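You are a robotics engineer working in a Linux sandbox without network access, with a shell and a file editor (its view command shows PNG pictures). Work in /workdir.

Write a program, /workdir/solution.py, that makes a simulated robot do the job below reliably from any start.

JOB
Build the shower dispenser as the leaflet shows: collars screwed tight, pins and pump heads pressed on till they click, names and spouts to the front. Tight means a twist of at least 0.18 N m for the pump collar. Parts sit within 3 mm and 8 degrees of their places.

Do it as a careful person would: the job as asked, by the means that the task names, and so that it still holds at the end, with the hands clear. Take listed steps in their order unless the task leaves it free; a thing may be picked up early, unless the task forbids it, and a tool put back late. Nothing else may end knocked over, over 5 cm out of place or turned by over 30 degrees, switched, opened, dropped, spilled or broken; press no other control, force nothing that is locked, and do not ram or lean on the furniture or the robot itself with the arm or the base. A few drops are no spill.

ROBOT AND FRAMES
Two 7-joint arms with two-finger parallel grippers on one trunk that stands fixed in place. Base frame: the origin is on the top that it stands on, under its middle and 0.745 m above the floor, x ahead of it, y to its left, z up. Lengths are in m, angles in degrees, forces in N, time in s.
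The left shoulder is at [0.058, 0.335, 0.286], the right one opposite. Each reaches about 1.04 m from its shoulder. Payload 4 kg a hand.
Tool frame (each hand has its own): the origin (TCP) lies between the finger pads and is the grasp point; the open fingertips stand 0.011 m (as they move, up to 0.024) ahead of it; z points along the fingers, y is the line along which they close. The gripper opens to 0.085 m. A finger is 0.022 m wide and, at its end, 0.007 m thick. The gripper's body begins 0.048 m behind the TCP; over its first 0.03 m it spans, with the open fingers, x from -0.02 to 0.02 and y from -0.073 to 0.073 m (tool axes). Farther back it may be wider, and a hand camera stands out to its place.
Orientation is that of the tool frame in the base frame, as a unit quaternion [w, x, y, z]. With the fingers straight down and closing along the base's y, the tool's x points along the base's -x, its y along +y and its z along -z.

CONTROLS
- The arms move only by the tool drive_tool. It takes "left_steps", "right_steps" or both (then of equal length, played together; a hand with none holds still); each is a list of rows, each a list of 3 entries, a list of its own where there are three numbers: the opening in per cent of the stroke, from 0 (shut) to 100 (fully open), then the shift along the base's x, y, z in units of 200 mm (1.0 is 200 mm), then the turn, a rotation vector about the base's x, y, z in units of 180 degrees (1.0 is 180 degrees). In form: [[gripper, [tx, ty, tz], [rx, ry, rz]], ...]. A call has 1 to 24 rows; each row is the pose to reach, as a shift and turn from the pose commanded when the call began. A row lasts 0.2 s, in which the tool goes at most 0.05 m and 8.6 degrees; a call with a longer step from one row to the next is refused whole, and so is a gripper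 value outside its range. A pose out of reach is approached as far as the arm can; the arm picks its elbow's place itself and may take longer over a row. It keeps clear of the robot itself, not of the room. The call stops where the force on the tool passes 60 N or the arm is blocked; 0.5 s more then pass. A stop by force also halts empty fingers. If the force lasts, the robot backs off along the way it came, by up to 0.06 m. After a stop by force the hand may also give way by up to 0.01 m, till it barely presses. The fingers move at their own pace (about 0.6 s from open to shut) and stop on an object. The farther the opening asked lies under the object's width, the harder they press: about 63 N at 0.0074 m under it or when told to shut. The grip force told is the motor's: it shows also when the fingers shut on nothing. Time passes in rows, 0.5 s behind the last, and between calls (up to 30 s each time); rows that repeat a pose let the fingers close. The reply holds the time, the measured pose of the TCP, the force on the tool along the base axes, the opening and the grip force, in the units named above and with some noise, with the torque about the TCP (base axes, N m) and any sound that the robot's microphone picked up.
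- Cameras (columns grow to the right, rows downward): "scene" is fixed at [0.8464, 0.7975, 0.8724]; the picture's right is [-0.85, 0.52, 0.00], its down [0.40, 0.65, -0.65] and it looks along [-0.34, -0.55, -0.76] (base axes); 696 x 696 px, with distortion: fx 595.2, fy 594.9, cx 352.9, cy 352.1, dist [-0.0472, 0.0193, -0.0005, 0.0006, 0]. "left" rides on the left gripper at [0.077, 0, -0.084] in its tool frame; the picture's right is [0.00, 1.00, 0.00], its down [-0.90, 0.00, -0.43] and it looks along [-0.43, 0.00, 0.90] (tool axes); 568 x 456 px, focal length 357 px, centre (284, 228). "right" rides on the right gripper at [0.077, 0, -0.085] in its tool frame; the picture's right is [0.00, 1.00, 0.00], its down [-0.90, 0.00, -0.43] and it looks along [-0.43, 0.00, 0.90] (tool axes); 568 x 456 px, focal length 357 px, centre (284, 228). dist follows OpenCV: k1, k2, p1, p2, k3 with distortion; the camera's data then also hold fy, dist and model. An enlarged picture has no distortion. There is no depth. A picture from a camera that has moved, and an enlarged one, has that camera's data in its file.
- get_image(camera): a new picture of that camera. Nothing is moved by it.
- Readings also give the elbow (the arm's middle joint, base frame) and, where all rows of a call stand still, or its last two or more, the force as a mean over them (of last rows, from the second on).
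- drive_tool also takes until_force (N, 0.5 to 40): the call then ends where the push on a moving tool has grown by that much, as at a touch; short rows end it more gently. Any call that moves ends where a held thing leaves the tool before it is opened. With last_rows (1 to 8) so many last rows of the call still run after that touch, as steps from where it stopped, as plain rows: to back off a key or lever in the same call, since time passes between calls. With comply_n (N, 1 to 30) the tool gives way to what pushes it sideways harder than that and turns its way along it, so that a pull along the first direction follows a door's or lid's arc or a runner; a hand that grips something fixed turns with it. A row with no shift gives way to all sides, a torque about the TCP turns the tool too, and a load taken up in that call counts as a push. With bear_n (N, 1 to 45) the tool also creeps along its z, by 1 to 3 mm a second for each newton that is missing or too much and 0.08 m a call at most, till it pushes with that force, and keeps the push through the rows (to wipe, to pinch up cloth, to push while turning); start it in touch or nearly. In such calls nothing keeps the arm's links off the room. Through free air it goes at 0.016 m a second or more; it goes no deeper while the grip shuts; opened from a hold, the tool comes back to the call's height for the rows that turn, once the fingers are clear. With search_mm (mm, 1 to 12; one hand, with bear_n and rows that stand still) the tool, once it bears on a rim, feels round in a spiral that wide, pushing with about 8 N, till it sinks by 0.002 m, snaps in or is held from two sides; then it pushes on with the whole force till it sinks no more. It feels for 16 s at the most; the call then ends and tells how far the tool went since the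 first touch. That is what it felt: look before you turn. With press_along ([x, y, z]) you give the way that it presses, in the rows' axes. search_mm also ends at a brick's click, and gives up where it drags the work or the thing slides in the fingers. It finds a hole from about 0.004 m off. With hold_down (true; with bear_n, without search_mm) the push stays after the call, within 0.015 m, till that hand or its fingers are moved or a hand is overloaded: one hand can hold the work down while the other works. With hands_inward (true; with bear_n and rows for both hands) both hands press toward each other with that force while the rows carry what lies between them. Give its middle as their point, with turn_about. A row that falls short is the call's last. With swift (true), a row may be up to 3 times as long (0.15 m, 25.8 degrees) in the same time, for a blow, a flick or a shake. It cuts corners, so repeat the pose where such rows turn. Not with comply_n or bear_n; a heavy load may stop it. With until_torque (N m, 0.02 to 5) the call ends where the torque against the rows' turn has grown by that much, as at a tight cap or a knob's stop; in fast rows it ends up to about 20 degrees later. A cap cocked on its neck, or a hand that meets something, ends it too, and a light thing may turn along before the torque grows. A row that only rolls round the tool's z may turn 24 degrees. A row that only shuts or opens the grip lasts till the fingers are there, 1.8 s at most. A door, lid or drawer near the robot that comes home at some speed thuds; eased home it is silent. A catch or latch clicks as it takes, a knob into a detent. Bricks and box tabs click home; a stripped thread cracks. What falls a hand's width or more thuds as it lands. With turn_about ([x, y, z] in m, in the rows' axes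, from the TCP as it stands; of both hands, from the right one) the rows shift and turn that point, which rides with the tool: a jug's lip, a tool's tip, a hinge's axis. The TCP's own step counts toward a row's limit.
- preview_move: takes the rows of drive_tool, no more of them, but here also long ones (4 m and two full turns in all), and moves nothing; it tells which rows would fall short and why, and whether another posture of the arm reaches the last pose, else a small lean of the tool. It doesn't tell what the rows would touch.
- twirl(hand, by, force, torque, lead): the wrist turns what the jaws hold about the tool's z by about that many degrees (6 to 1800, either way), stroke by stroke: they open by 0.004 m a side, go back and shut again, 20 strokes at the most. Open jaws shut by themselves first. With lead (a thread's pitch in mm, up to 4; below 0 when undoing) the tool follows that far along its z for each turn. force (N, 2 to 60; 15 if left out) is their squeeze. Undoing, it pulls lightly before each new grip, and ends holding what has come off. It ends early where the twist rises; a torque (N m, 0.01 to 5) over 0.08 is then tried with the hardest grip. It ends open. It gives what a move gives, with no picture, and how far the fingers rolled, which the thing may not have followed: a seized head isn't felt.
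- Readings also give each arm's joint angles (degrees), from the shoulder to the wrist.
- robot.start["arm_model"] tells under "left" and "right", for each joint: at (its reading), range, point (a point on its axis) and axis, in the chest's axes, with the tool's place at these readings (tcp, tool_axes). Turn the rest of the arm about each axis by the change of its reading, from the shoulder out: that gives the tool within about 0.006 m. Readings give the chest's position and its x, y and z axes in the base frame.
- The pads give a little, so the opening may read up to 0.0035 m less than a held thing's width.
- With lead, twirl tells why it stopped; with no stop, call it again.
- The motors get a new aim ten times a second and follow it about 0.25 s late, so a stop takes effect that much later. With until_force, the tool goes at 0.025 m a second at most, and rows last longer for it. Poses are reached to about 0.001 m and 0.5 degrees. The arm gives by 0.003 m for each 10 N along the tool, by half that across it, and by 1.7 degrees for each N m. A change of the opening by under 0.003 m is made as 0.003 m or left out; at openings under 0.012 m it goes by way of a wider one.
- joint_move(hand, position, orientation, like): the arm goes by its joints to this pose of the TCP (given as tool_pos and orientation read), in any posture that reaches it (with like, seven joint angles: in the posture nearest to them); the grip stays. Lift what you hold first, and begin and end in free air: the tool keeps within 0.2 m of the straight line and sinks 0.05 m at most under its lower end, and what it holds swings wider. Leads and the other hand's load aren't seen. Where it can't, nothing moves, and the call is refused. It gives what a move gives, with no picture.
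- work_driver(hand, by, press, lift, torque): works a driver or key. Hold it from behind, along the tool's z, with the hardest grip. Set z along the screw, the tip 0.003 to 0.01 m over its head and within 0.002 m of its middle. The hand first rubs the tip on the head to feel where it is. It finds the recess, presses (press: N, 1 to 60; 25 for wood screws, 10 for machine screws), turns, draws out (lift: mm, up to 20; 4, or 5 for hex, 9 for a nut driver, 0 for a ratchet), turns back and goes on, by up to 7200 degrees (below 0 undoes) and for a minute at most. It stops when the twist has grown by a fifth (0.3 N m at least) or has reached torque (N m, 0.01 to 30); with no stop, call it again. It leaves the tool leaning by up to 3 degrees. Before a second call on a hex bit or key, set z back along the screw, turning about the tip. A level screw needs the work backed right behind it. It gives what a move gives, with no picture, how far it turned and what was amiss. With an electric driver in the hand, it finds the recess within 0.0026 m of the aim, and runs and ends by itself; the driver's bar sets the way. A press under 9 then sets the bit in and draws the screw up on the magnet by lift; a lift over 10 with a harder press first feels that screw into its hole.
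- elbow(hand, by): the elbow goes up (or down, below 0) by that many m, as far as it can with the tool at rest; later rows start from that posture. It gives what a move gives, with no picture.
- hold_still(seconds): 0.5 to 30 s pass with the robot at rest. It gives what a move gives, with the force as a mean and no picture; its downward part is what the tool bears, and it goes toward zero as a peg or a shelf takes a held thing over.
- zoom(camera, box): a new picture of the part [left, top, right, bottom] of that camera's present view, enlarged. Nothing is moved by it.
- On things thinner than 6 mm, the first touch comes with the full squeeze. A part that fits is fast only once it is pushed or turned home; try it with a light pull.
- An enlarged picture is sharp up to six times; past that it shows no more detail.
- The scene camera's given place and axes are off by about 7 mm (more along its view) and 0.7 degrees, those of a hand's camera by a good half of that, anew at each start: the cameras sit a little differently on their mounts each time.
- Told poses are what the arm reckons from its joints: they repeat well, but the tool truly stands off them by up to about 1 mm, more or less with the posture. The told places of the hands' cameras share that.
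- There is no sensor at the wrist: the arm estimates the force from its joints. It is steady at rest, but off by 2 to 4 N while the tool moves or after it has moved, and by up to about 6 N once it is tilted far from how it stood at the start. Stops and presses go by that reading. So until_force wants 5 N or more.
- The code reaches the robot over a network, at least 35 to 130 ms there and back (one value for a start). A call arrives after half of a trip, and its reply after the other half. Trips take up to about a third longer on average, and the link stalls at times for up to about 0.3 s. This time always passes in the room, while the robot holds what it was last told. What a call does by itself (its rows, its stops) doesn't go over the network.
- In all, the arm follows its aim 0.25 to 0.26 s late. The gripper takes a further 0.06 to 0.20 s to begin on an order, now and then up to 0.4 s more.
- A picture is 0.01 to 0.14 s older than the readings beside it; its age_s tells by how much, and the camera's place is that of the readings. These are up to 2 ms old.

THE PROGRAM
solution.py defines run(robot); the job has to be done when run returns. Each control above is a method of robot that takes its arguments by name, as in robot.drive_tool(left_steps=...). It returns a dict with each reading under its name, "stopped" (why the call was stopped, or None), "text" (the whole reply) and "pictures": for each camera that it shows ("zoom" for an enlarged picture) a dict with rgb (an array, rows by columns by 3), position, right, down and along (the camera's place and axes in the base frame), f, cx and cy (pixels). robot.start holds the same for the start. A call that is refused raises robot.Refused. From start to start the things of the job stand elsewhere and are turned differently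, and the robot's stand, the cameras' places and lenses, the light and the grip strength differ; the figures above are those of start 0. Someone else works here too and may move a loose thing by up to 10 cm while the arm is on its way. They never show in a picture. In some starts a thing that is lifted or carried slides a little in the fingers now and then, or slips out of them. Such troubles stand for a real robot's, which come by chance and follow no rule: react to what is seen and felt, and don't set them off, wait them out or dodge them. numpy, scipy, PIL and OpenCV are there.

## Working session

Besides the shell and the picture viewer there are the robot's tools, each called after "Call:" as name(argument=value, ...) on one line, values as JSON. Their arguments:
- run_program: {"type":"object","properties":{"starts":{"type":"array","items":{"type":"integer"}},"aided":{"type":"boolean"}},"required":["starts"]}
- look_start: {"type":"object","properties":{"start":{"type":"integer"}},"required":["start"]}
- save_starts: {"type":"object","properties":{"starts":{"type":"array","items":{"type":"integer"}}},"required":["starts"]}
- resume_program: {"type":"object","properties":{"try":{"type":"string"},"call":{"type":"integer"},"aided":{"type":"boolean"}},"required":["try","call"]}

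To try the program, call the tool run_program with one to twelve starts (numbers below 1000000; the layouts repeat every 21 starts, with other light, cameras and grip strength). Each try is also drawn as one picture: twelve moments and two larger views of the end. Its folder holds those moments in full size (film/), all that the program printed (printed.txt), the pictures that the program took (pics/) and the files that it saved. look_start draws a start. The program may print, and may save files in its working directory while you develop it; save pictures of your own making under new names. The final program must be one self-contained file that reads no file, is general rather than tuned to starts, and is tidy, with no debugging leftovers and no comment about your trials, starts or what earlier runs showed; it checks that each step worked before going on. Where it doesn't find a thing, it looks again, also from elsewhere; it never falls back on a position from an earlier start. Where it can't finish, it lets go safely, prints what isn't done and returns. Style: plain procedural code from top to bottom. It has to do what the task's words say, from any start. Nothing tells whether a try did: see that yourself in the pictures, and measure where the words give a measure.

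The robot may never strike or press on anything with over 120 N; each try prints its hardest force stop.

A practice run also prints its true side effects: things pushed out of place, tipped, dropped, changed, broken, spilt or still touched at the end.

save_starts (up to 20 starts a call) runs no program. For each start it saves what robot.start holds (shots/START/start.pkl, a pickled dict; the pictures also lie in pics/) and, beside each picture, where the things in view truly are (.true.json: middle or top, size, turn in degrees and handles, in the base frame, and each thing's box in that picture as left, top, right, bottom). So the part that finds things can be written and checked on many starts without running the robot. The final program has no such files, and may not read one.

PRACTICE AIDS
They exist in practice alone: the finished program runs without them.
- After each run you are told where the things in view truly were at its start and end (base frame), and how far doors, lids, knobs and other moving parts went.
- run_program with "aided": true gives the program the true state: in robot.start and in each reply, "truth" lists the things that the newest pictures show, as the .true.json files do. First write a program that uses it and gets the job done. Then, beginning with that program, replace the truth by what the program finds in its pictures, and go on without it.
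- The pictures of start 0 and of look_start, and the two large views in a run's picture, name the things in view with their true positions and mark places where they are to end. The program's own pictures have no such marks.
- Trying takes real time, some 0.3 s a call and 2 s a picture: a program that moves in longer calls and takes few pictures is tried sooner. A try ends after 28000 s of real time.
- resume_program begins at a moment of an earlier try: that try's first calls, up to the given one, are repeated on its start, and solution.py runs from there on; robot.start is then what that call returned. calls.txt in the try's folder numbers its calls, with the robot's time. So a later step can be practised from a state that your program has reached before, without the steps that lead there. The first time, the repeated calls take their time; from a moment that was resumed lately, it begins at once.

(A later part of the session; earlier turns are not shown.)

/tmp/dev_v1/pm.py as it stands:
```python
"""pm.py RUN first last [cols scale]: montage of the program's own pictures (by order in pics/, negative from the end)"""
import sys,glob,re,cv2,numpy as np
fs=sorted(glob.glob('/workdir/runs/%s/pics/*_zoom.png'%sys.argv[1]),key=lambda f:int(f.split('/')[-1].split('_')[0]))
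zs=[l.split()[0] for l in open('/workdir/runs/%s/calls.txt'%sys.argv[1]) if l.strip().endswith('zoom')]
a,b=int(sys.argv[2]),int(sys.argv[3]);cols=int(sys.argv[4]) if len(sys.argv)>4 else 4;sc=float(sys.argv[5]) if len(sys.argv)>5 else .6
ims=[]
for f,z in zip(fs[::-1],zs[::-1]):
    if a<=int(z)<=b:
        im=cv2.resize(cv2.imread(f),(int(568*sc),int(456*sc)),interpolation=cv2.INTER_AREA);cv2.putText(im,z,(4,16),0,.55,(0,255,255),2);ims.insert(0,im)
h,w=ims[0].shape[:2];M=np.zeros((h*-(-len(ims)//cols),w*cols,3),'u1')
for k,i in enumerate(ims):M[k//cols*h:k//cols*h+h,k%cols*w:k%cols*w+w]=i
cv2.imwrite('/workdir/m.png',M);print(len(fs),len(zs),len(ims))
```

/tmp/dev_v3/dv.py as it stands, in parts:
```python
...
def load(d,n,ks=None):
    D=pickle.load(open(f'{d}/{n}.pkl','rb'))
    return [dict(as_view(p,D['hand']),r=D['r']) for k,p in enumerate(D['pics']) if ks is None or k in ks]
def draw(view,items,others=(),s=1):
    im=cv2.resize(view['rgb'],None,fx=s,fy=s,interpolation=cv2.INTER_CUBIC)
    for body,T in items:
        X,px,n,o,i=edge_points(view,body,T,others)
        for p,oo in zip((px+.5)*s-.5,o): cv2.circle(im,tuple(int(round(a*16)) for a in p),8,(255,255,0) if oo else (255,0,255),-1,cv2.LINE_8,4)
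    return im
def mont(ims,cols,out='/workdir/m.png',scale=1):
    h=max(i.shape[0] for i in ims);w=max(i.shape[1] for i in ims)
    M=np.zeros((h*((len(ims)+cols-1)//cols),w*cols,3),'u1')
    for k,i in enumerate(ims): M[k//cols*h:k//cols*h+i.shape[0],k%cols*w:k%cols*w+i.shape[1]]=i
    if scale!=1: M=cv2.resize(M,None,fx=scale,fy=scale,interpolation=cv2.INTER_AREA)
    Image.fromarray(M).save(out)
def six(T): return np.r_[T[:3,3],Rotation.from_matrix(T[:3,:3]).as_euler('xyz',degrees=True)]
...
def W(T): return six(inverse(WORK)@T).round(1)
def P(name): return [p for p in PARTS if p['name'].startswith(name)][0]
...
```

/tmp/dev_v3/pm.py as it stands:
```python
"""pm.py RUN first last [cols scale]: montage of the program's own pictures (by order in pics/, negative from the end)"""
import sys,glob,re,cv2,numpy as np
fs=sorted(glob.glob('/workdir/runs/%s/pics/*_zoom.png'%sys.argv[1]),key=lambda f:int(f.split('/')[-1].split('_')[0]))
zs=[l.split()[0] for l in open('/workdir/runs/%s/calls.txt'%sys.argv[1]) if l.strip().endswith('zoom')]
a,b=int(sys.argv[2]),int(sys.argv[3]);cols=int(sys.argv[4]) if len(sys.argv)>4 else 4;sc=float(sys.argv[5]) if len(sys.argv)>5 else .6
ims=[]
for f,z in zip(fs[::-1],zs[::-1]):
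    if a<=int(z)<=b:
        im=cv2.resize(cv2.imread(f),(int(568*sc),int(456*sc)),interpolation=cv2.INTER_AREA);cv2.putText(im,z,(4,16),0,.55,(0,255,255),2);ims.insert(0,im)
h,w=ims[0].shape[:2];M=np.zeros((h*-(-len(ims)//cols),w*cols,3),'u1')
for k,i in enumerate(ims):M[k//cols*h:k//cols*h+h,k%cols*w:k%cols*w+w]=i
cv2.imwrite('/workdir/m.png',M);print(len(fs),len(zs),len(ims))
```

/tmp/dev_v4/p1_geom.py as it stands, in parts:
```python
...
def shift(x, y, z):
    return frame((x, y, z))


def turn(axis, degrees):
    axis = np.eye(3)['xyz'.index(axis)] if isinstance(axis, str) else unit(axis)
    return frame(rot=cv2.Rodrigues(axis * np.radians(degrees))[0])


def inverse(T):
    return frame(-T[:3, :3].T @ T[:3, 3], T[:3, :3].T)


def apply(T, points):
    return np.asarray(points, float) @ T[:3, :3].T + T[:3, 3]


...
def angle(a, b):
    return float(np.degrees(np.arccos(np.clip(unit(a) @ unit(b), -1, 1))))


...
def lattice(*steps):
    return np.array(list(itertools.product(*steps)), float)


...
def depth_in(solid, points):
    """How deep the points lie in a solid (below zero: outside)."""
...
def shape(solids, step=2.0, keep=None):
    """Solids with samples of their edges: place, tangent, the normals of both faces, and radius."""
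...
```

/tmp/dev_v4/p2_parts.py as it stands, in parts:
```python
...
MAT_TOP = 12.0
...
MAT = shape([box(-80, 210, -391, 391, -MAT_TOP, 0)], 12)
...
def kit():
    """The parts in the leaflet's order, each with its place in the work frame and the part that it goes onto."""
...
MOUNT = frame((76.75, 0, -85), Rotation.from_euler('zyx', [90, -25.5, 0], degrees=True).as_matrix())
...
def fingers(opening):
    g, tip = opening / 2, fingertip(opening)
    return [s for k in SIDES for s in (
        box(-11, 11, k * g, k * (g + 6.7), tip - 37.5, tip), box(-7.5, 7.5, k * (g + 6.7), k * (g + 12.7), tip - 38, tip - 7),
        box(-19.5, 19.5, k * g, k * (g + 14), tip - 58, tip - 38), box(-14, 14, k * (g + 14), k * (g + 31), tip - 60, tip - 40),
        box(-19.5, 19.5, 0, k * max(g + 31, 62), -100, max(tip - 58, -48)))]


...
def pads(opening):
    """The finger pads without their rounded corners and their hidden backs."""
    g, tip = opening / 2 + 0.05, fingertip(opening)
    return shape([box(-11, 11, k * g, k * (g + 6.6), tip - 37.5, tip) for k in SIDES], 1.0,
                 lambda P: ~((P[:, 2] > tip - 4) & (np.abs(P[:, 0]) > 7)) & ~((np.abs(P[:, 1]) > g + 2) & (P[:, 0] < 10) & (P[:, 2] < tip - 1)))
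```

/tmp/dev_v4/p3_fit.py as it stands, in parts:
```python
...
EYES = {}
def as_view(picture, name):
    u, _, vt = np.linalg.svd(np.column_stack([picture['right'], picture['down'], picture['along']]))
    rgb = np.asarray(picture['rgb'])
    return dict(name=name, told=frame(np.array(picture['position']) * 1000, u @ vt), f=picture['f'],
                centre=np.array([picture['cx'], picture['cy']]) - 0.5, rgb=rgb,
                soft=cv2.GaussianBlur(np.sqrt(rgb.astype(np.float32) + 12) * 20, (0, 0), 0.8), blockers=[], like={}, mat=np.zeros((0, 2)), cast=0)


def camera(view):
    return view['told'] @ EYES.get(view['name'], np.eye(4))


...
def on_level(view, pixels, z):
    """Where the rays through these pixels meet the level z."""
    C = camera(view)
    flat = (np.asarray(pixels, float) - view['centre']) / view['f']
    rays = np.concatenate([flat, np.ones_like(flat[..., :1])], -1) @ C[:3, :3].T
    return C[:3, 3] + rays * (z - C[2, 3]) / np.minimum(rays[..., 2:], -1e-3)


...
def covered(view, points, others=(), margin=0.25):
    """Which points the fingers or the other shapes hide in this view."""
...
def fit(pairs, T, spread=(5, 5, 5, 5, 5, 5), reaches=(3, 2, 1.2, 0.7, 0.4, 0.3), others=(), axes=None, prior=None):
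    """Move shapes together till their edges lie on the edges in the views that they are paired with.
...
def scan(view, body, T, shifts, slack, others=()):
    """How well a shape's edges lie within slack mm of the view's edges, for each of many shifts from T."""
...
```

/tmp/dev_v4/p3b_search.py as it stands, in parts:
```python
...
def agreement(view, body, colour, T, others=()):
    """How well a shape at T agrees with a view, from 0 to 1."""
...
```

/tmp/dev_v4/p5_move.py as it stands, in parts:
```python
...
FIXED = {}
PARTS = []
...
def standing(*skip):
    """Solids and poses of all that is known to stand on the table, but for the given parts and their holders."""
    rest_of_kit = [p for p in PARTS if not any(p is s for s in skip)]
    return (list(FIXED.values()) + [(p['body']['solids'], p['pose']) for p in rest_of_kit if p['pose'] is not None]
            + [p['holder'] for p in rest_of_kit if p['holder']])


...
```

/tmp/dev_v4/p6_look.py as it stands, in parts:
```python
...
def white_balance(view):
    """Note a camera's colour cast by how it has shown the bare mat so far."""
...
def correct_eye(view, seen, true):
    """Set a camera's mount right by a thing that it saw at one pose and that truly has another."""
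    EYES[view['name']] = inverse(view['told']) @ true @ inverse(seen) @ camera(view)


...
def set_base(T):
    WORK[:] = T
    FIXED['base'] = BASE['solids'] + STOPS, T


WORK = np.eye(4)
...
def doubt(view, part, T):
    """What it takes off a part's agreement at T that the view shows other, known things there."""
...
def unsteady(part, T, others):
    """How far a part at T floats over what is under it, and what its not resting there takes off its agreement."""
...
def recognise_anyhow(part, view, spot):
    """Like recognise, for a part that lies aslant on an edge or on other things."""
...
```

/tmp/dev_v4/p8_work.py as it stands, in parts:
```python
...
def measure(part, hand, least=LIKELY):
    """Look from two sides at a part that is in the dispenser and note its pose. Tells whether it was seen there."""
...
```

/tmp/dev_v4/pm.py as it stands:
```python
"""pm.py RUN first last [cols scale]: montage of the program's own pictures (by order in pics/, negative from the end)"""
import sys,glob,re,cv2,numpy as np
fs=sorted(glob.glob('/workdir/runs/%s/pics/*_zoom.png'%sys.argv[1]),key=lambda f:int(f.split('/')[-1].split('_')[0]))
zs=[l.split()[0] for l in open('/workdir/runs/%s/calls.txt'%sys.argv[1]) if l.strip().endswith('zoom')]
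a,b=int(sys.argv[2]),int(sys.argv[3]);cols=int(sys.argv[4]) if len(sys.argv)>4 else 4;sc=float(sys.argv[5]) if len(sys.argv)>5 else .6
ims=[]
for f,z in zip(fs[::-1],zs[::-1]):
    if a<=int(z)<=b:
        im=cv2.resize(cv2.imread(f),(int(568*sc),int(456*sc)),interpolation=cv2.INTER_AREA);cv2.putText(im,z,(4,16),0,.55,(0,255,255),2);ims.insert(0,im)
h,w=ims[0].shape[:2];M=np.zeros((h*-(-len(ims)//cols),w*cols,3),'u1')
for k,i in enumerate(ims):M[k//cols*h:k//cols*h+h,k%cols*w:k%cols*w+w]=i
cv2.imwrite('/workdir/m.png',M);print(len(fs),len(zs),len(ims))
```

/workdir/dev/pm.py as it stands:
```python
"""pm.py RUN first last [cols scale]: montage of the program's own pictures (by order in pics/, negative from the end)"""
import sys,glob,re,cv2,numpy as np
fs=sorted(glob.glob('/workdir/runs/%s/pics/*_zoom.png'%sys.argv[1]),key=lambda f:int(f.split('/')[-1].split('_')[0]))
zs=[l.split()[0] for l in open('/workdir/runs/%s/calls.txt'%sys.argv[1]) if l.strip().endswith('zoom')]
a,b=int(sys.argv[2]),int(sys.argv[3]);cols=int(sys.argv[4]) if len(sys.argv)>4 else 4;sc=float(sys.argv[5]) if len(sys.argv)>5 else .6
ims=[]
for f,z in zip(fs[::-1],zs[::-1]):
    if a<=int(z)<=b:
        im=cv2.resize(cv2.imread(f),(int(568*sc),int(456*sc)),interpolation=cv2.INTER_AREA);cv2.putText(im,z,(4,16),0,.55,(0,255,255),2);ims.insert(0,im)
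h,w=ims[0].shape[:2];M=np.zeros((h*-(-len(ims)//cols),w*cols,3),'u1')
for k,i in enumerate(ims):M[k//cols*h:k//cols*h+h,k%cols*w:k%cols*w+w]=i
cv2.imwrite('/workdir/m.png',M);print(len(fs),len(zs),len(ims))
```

View /workdir/runs/036_start200/film.png

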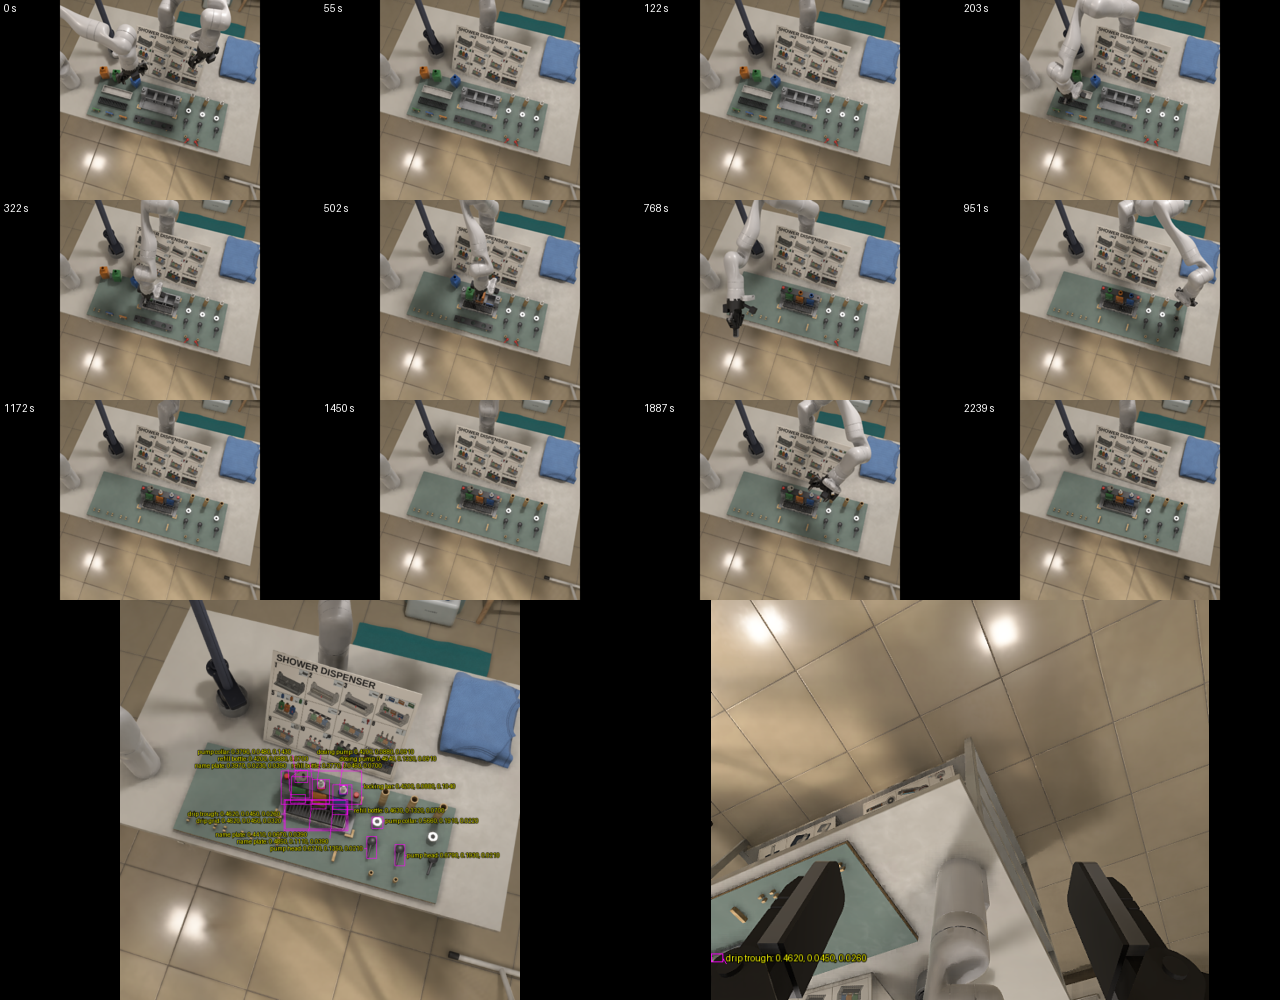

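```bash
cd /workdir; python dev/pm.py 036_start200 742 829 5 .62
```

```text
641 641 39
```

View /workdir/m.png

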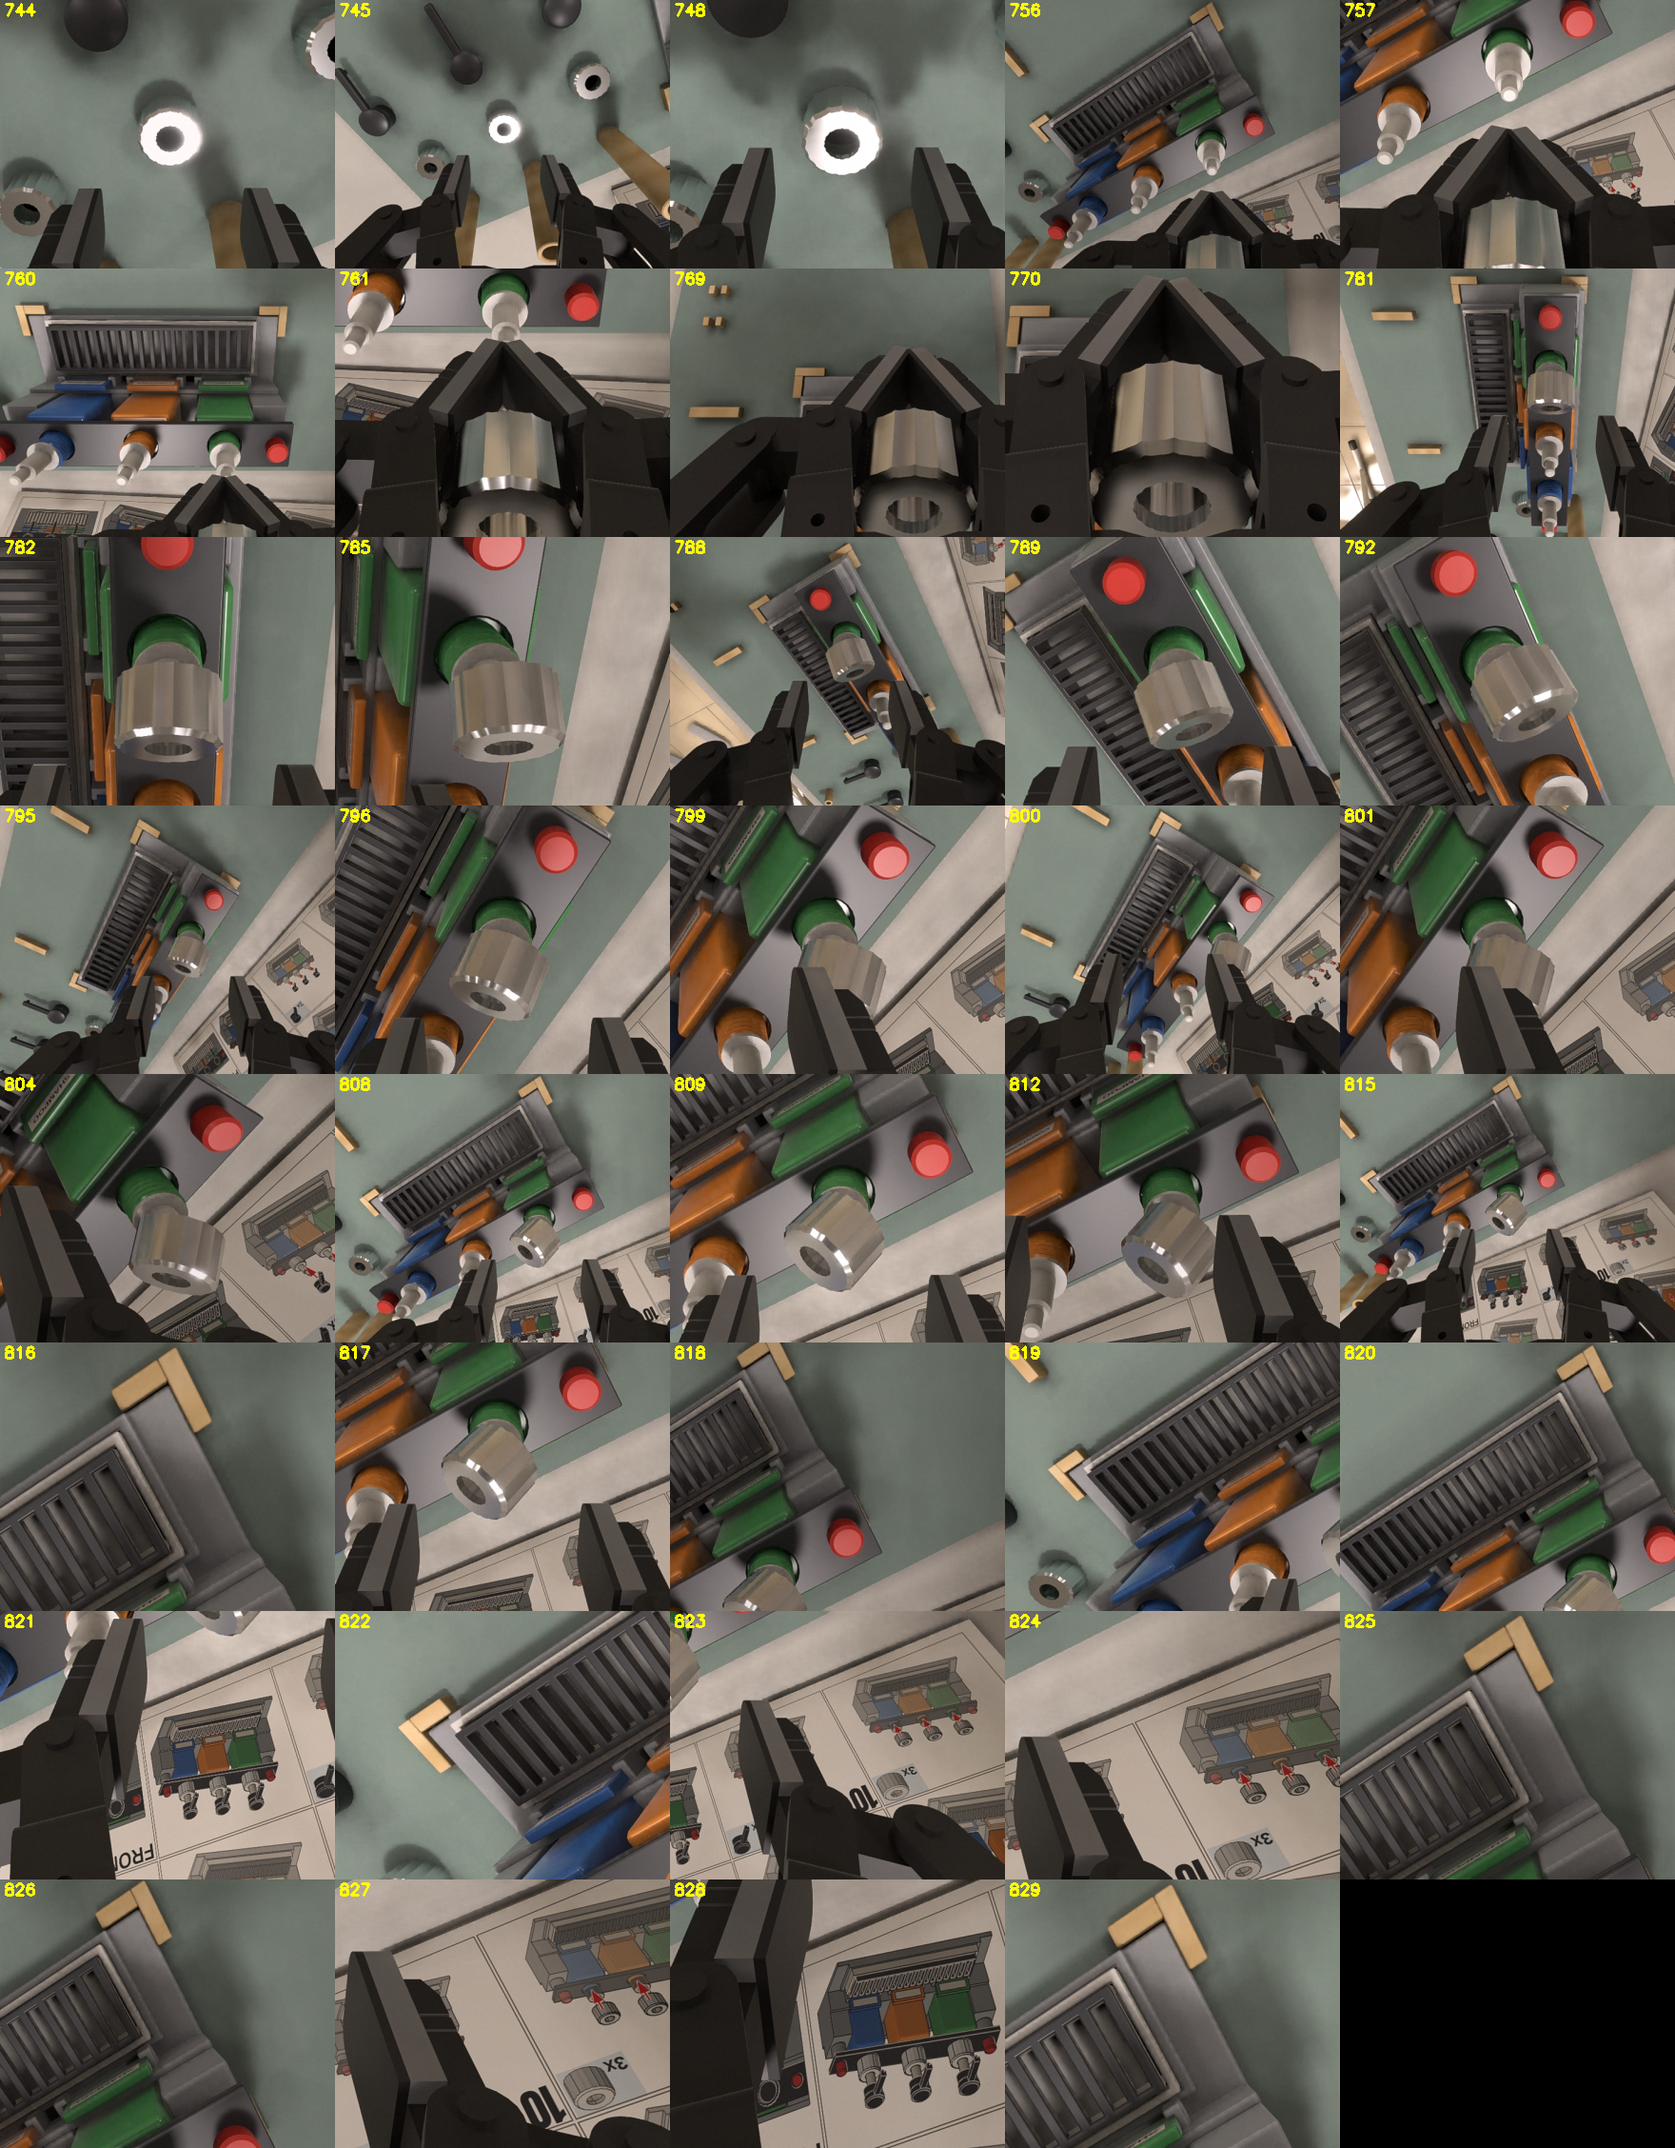

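```bash
cd /workdir; cat dev/rd.py; cat runs/036_start200/pics/748_zoom.json | head -c 900; echo; python - <<'EOF'
import json,numpy as np,glob
for n in (744,748,756,760,769,781):
    try:
        j=json.load(open('/workdir/runs/036_start200/pics/%03d_zoom.json'%n));print(n,j.get('position'),j.get('along'))
    except Exception as e: print(n,e)
EOF
ls runs/036_start200/pics | grep zoom.png | sort -n | awk 'NR>=228 && NR<=262' | tr '\n' ' '; sed -n 742,780p runs/036_start200/calls.txt | tr '\n' ';'
```

```text
"""rd.py RUN a b: readings of calls a..b in the work frame"""
exec(open('/workdir/dev/dv.py').read())
r,a,b=sys.argv[1],int(sys.argv[2]),int(sys.argv[3])
k=max(int(re.search(r'#(\d+)',l)[1]) for l in open(rundir(r)+'/log.txt') if ' snap ' in l and int(l.split()[0])<=a)
getv(r,k);h=STATE['busy']
txt=open(rundir(r)+'/texts.txt').read()
for m in re.finditer(r'\n(\d+) ([a-z_]+) (\{.*?)(?=\n\d+ [a-z_]+ \{)',txt,re.S):
    if a<=int(m[1])<=b:
        d={k:ast.literal_eval(x) for k,x in re.findall(r'\n((?:left|right)_[a-z_ ]+): (.*)',m[3])}
        if h+'_tool_pos' not in d: continue
        w,x,y,z=d[h+'_orientation'];T=frame(np.array(d[h+'_tool_pos'])*1000,Rotation.from_quat([x,y,z,w]).as_matrix())
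        print(m[1],m[2][:5],W(T),'F',(WORK[:3,:3].T@d[h+'_ft_force']).round(1),'M',(WORK[:3,:3].T@d[h+'_moment']).round(2),d[h+'_gripper_width'],d[h+'_gripper_force'],re.findall(r'heard.*',m[3]),'stop' if 'stopped in' in m[3] else '')

744 [Errno 2] No such file or directory: '/workdir/runs/036_start200/pics/744_zoom.json'
748 [Errno 2] No such file or directory: '/workdir/runs/036_start200/pics/748_zoom.json'
756 [Errno 2] No such file or directory: '/workdir/runs/036_start200/pics/756_zoom.json'
760 [Errno 2] No such file or directory: '/workdir/runs/036_start200/pics/760_zoom.json'
769 [0.4998, 0.1631, 0.2926] [0.1117, 0.417, -0.9021]
781 [0.4452, 0.0582, 0.3608] [0.1111, 0.4168, -0.9021]
845_zoom.png 848_zoom.png 852_zoom.png 853_zoom.png 856_zoom.png 857_zoom.png 858_zoom.png 861_zoom.png 865_zoom.png 866_zoom.png 869_zoom.png 872_zoom.png 873_zoom.png 874_zoom.png 875_zoom.png 876_zoom.png 877_zoom.png 878_zoom.png 879_zoom.png 880_zoom.png 881_zoom.png 882_zoom.png 883_zoom.png 884_zoom.png 885_zoom.png 886_zoom.png 890_zoom.png 891_zoom.png 892_zoom.png 893_zoom.png 894_zoom.png 895_zoom.png 896_zoom.png 897_zoom.png 898_zoom.png 742 1047.4 s drive_tool;743 1048.5 s hold_still;744 1048.6 s zoom;745 1048.8 s zoom;746 1051.4 s drive_tool;747 1052.5 s hold_still;748 1052.6 s zoom;749 1054.7 s drive_tool;750 1056.4 s drive_tool;751 1057.6 s drive_tool;752 1058.4 s drive_tool;753 1059.9 s drive_tool;754 1062.5 s joint_move;755 1063.6 s hold_still;756 1063.7 s zoom;757 1063.8 s zoom;758 1066.9 s joint_move;759 1068.0 s hold_still;760 1068.1 s zoom;761 1068.3 s zoom;762 1070.4 s drive_tool;763 1072.9 s joint_move;764 1075.3 s joint_move;765 1077.8 s joint_move;766 1080.2 s joint_move;767 1081.0 s drive_tool;768 1082.1 s hold_still;769 1082.2 s zoom;770 1082.3 s zoom;771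 1084.5 s drive_tool;772 1087.7 s drive_tool;773 1088.7 s drive_tool;774 1089.9 s drive_tool;775 1090.9 s drive_tool;776 1092.1 s drive_tool;777 1093.2 s drive_tool;778 1096.1 s joint_move;779 1096.9 s drive_tool;780 1098.0 s hold_still;cat: runs/036_start200/pics/748_zoom.json: No such file or directory
```

```bash
cd /workdir; cat > dev/cv.py <<'EOF'
"""offline state for a clean run: clean(run), cview(call, hand, width), set_done(upto)"""
exec(open('/workdir/dev/dv.py').read())
import json
ZS={}
def clean(r):
    fs=sorted(glob.glob('/workdir/runs/%s/pics/*_zoom.png'%r),key=lambda f:int(f.split('/')[-1].split('_')[0]))
    zs=[int(l.split()[0]) for l in open('/workdir/runs/%s/calls.txt'%r) if l.strip().endswith('zoom')]
    ZS.clear();ZS.update(zip(zs[::-1],fs[::-1]))
def cview(call,name,w=42):
    p=json.load(open(ZS[call][:-3]+'json'));p['rgb']=np.array(Image.open(ZS[call]))[...,:3]
    v=as_view(p,name)
    if name!='scene':
        v['tool']=v['told']@inverse(MOUNT);v['blockers']=[(fingers(w),v['tool'])]
    if 'mat' in FIXED:
        h,w_=v['rgb'].shape[:2];pixels=lattice(range(6,w_,12),range(6,h,12));ground=on_level(v,pixels,MAT_TOP+1)
        bare=depth_in(MAT['solids'][0],apply(inverse(FIXED['mat'][1]),ground)-[0,0,3])>0
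        v['mat']=pixels[bare&~covered(v,ground,standing())];white_balance(v)
    return v
def ccal(hand):
    ks=sorted(ZS)[:3] if hand=='left' else sorted(ZS)[3:6]
    pairs=[(dict(cview(k,hand),blockers=[]),pads(w)) for k,w in zip(ks,(30,58,85))];view=pairs[-1][0];T=view['tool']
    shifts=lattice(np.arange(-12,13),np.arange(-12,13),np.arange(-12,13,2))@camera(view)[:3,:3].T
    scores=sum(scan(shot,shown,T,shifts,0.8) for shot,shown in pairs[1:])
    trials=[fit(pairs,shift(*shifts[k])@T,(8,8,8,0.5,0.5,0.5),(1.5,1.2,1,0.6,0.4),prior=T) for k in np.argsort(-scores)[:8]]
    seen,share,_=fit(pairs,max(trials,key=lambda t:t[1])[0],(8,8,8,1,1,1),(1,0.7,0.5,0.4,0.3,0.3,0.3),prior=T);correct_eye(view,seen,T);return share
def set_done(x,y,yaw,upto):
    set_base(shift(x,y,12)@turn('z',yaw));FIXED['mat']=MAT['solids'],WORK.copy();PARTS[:]=kit()
    for p in PARTS:
        if p['name'].startswith(upto): break
        p.update(pose=WORK@p['place'],done=True)
EOF
cat > /tmp/c1.py <<'EOF'
exec(open('/workdir/dev/cv.py').read())
clean('036_start200');print(ccal('left'),six(EYES['left']))
set_done(420.5,88.5,-45,'collar');p=P('collar')
ims=[]
for ks in ((781,782,785),(788,789,792),(795,796,799),(800,801,804),(808,809,812)):
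    it=iter(ks);snap=lambda *a:cview(next(it),'left');step_aside=lambda *a:True
    p['pose']=WORK@p['place'];t=time.time();print(measure(p,'left'),time.time()-t)
    v=cview(ks[1],'left');ims.append(draw(v,[(p['body'],p['pose'])],standing(p)))
    t=time.time();s,w,T=recognise_anyhow(p,v,apply(WORK,[0,-62,130]));print('anyhow',s,W(T),angle(T[:3,2],[0,0,1]),agreement(v,p['body'],'chrome',T,standing(p)),unsteady(p,T,standing(p)),doubt(v,p,T),time.time()-t)
    ims.append(draw(v,[(p['body'],T)],standing(p)))
mont(ims,4,scale=.8)
EOF
python /tmp/c1.py
```

```text
0.6834681843351129 [-2.53  2.64 -6.79  0.14  0.25  0.18]
measured [  1.7 -62.3 107.6   0.3  -0.4  -1. ] 0.4300299947672712
False 1.1264870166778564
anyhow 0.6760958706274495 [ -0.6 -66.5 130.3  -2.4  44.1  85.2] 44.18253433171162 0.7367605239173124 (np.float64(-5.311895930831033), np.float64(0.0)) 0.08798440306698062 5.398967266082764
measured [ -0.3 -61.6  97.4  -2.4  -0.2   0.1] 0.4737026618619072
False 1.142486810684204
anyhow 0.8605771015255022 [ -1.9 -66.9 130.6  -0.7  44.1  87.5] 44.20174804645656 0.7658903176885393 (np.float64(-4.416649386808171), np.float64(0.0)) 0.0 5.490637302398682
measured [  5.8 -63.5  93.    2.    0.2  -1.3] 0.5272351808751058
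False 1.3311707973480225
anyhow 0.7459079446097039 [ -0.4 -65.6 127.6  29.   34.2 132.2] 43.909914491185106 0.7664057689805078 (np.float64(-4.9085981805570595), np.float64(0.0)) 0.0 5.98001766204834
measured [  7.3 -63.4  92.8   2.2   1.4  -0.4] 0.4350903991594895
False 1.464878797531128
anyhow 0.4416421795988877 [  1.8 -72.  127.4 106.7  79.4 152.6] 93.03994129979222 0.6079162276444631 (np.float64(-3.6269965713313956), np.float64(0.0)) 0.12698455864743136 4.280595064163208
measured [ -0.1 -61.5  98.1  -0.4  -0.2   0.1] 0.37605748012807605
False 1.1901395320892334
anyhow 0.7388664939676965 [  2.9 -66.6 131.9   8.4  43.4 102.3] 44.30643293383018 0.6642517411711505 (np.float64(-4.16495756503736), np.float64(0.0)) 0.014972952248528182 5.540670871734619
```

View /workdir/m.png

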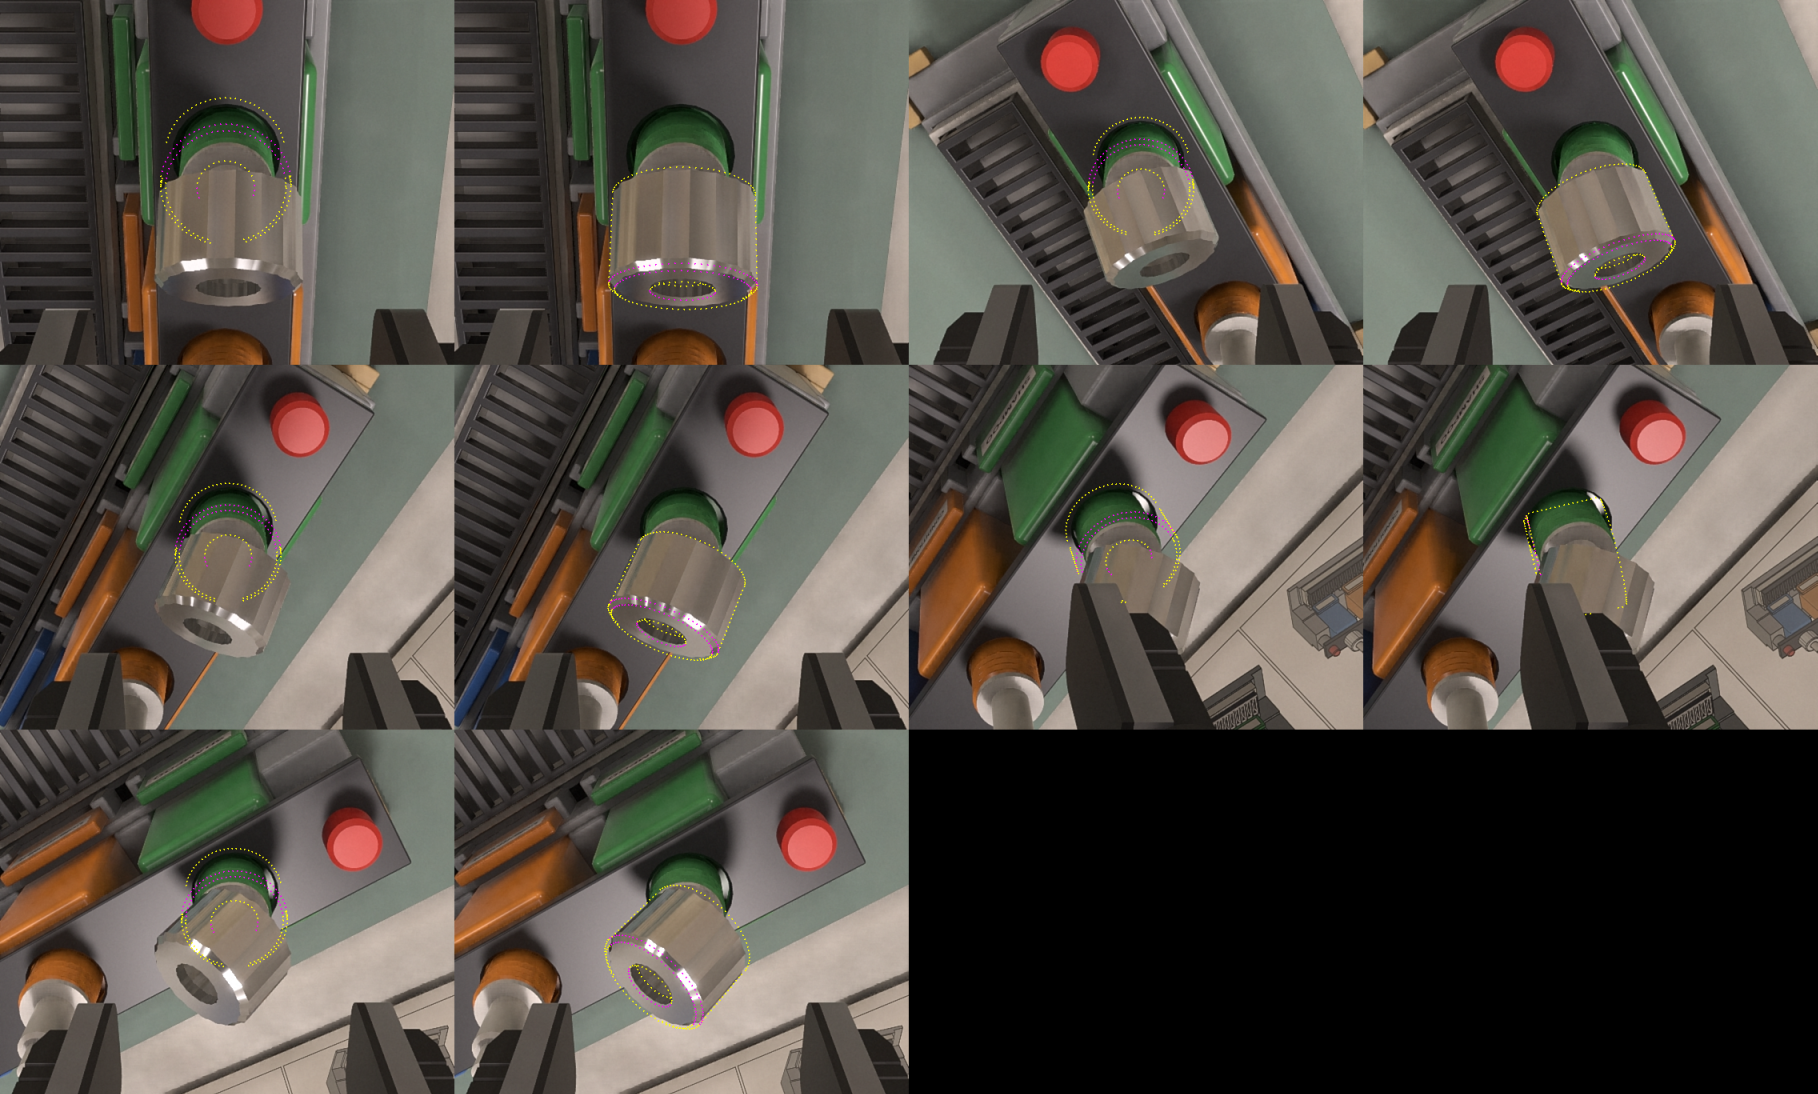

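```bash
cd /workdir; ls; cat dev/ends.py; cmp solution.py dev/clean_v4.py && echo same; wc -l dev/p*.py
```

```text
dev
leaf.png
m.png
m1.png
ov.py
ov1.png
ov2.png
ov3.png
pics
rect.py
runs
shots
solution.py
start0
"""ends.py RUN: the last wide hand view of each start of a run"""
import sys,glob,json,cv2,numpy as np
ims=[]
for d in sorted(glob.glob('/workdir/runs/%s_start*'%sys.argv[1])):
    fs=sorted(glob.glob(d+'/pics/*_zoom.png'),key=lambda f:int(f.split('/')[-1].split('_')[0]))
    if not fs: continue
    k=-3 if len(sys.argv)<3 else int(sys.argv[2])
    im=cv2.resize(cv2.imread(fs[k]),(500,400),interpolation=cv2.INTER_AREA);cv2.putText(im,d.split('start')[1],(4,18),0,.6,(0,255,255),2);ims.append(im)
cols=3;h,w=400,500;M=np.zeros((h*-(-len(ims)//cols),w*cols,3),'u1')
for k,i in enumerate(ims):M[k//cols*h:k//cols*h+h,k%cols*w:k%cols*w+w]=i
cv2.imwrite('/workdir/m.png',M)
same
     9 dev/p0_head.py
   211 dev/p1_geom.py
   149 dev/p2_parts.py
   164 dev/p3_fit.py
   135 dev/p3b_search.py
   113 dev/p4_arm.py
   244 dev/p5_move.py
   433 dev/p6_look.py
   231 dev/p7_plan.py
   471 dev/p8_work.py
   116 dev/p9_run.py
    12 dev/pm.py
  2288 total
```

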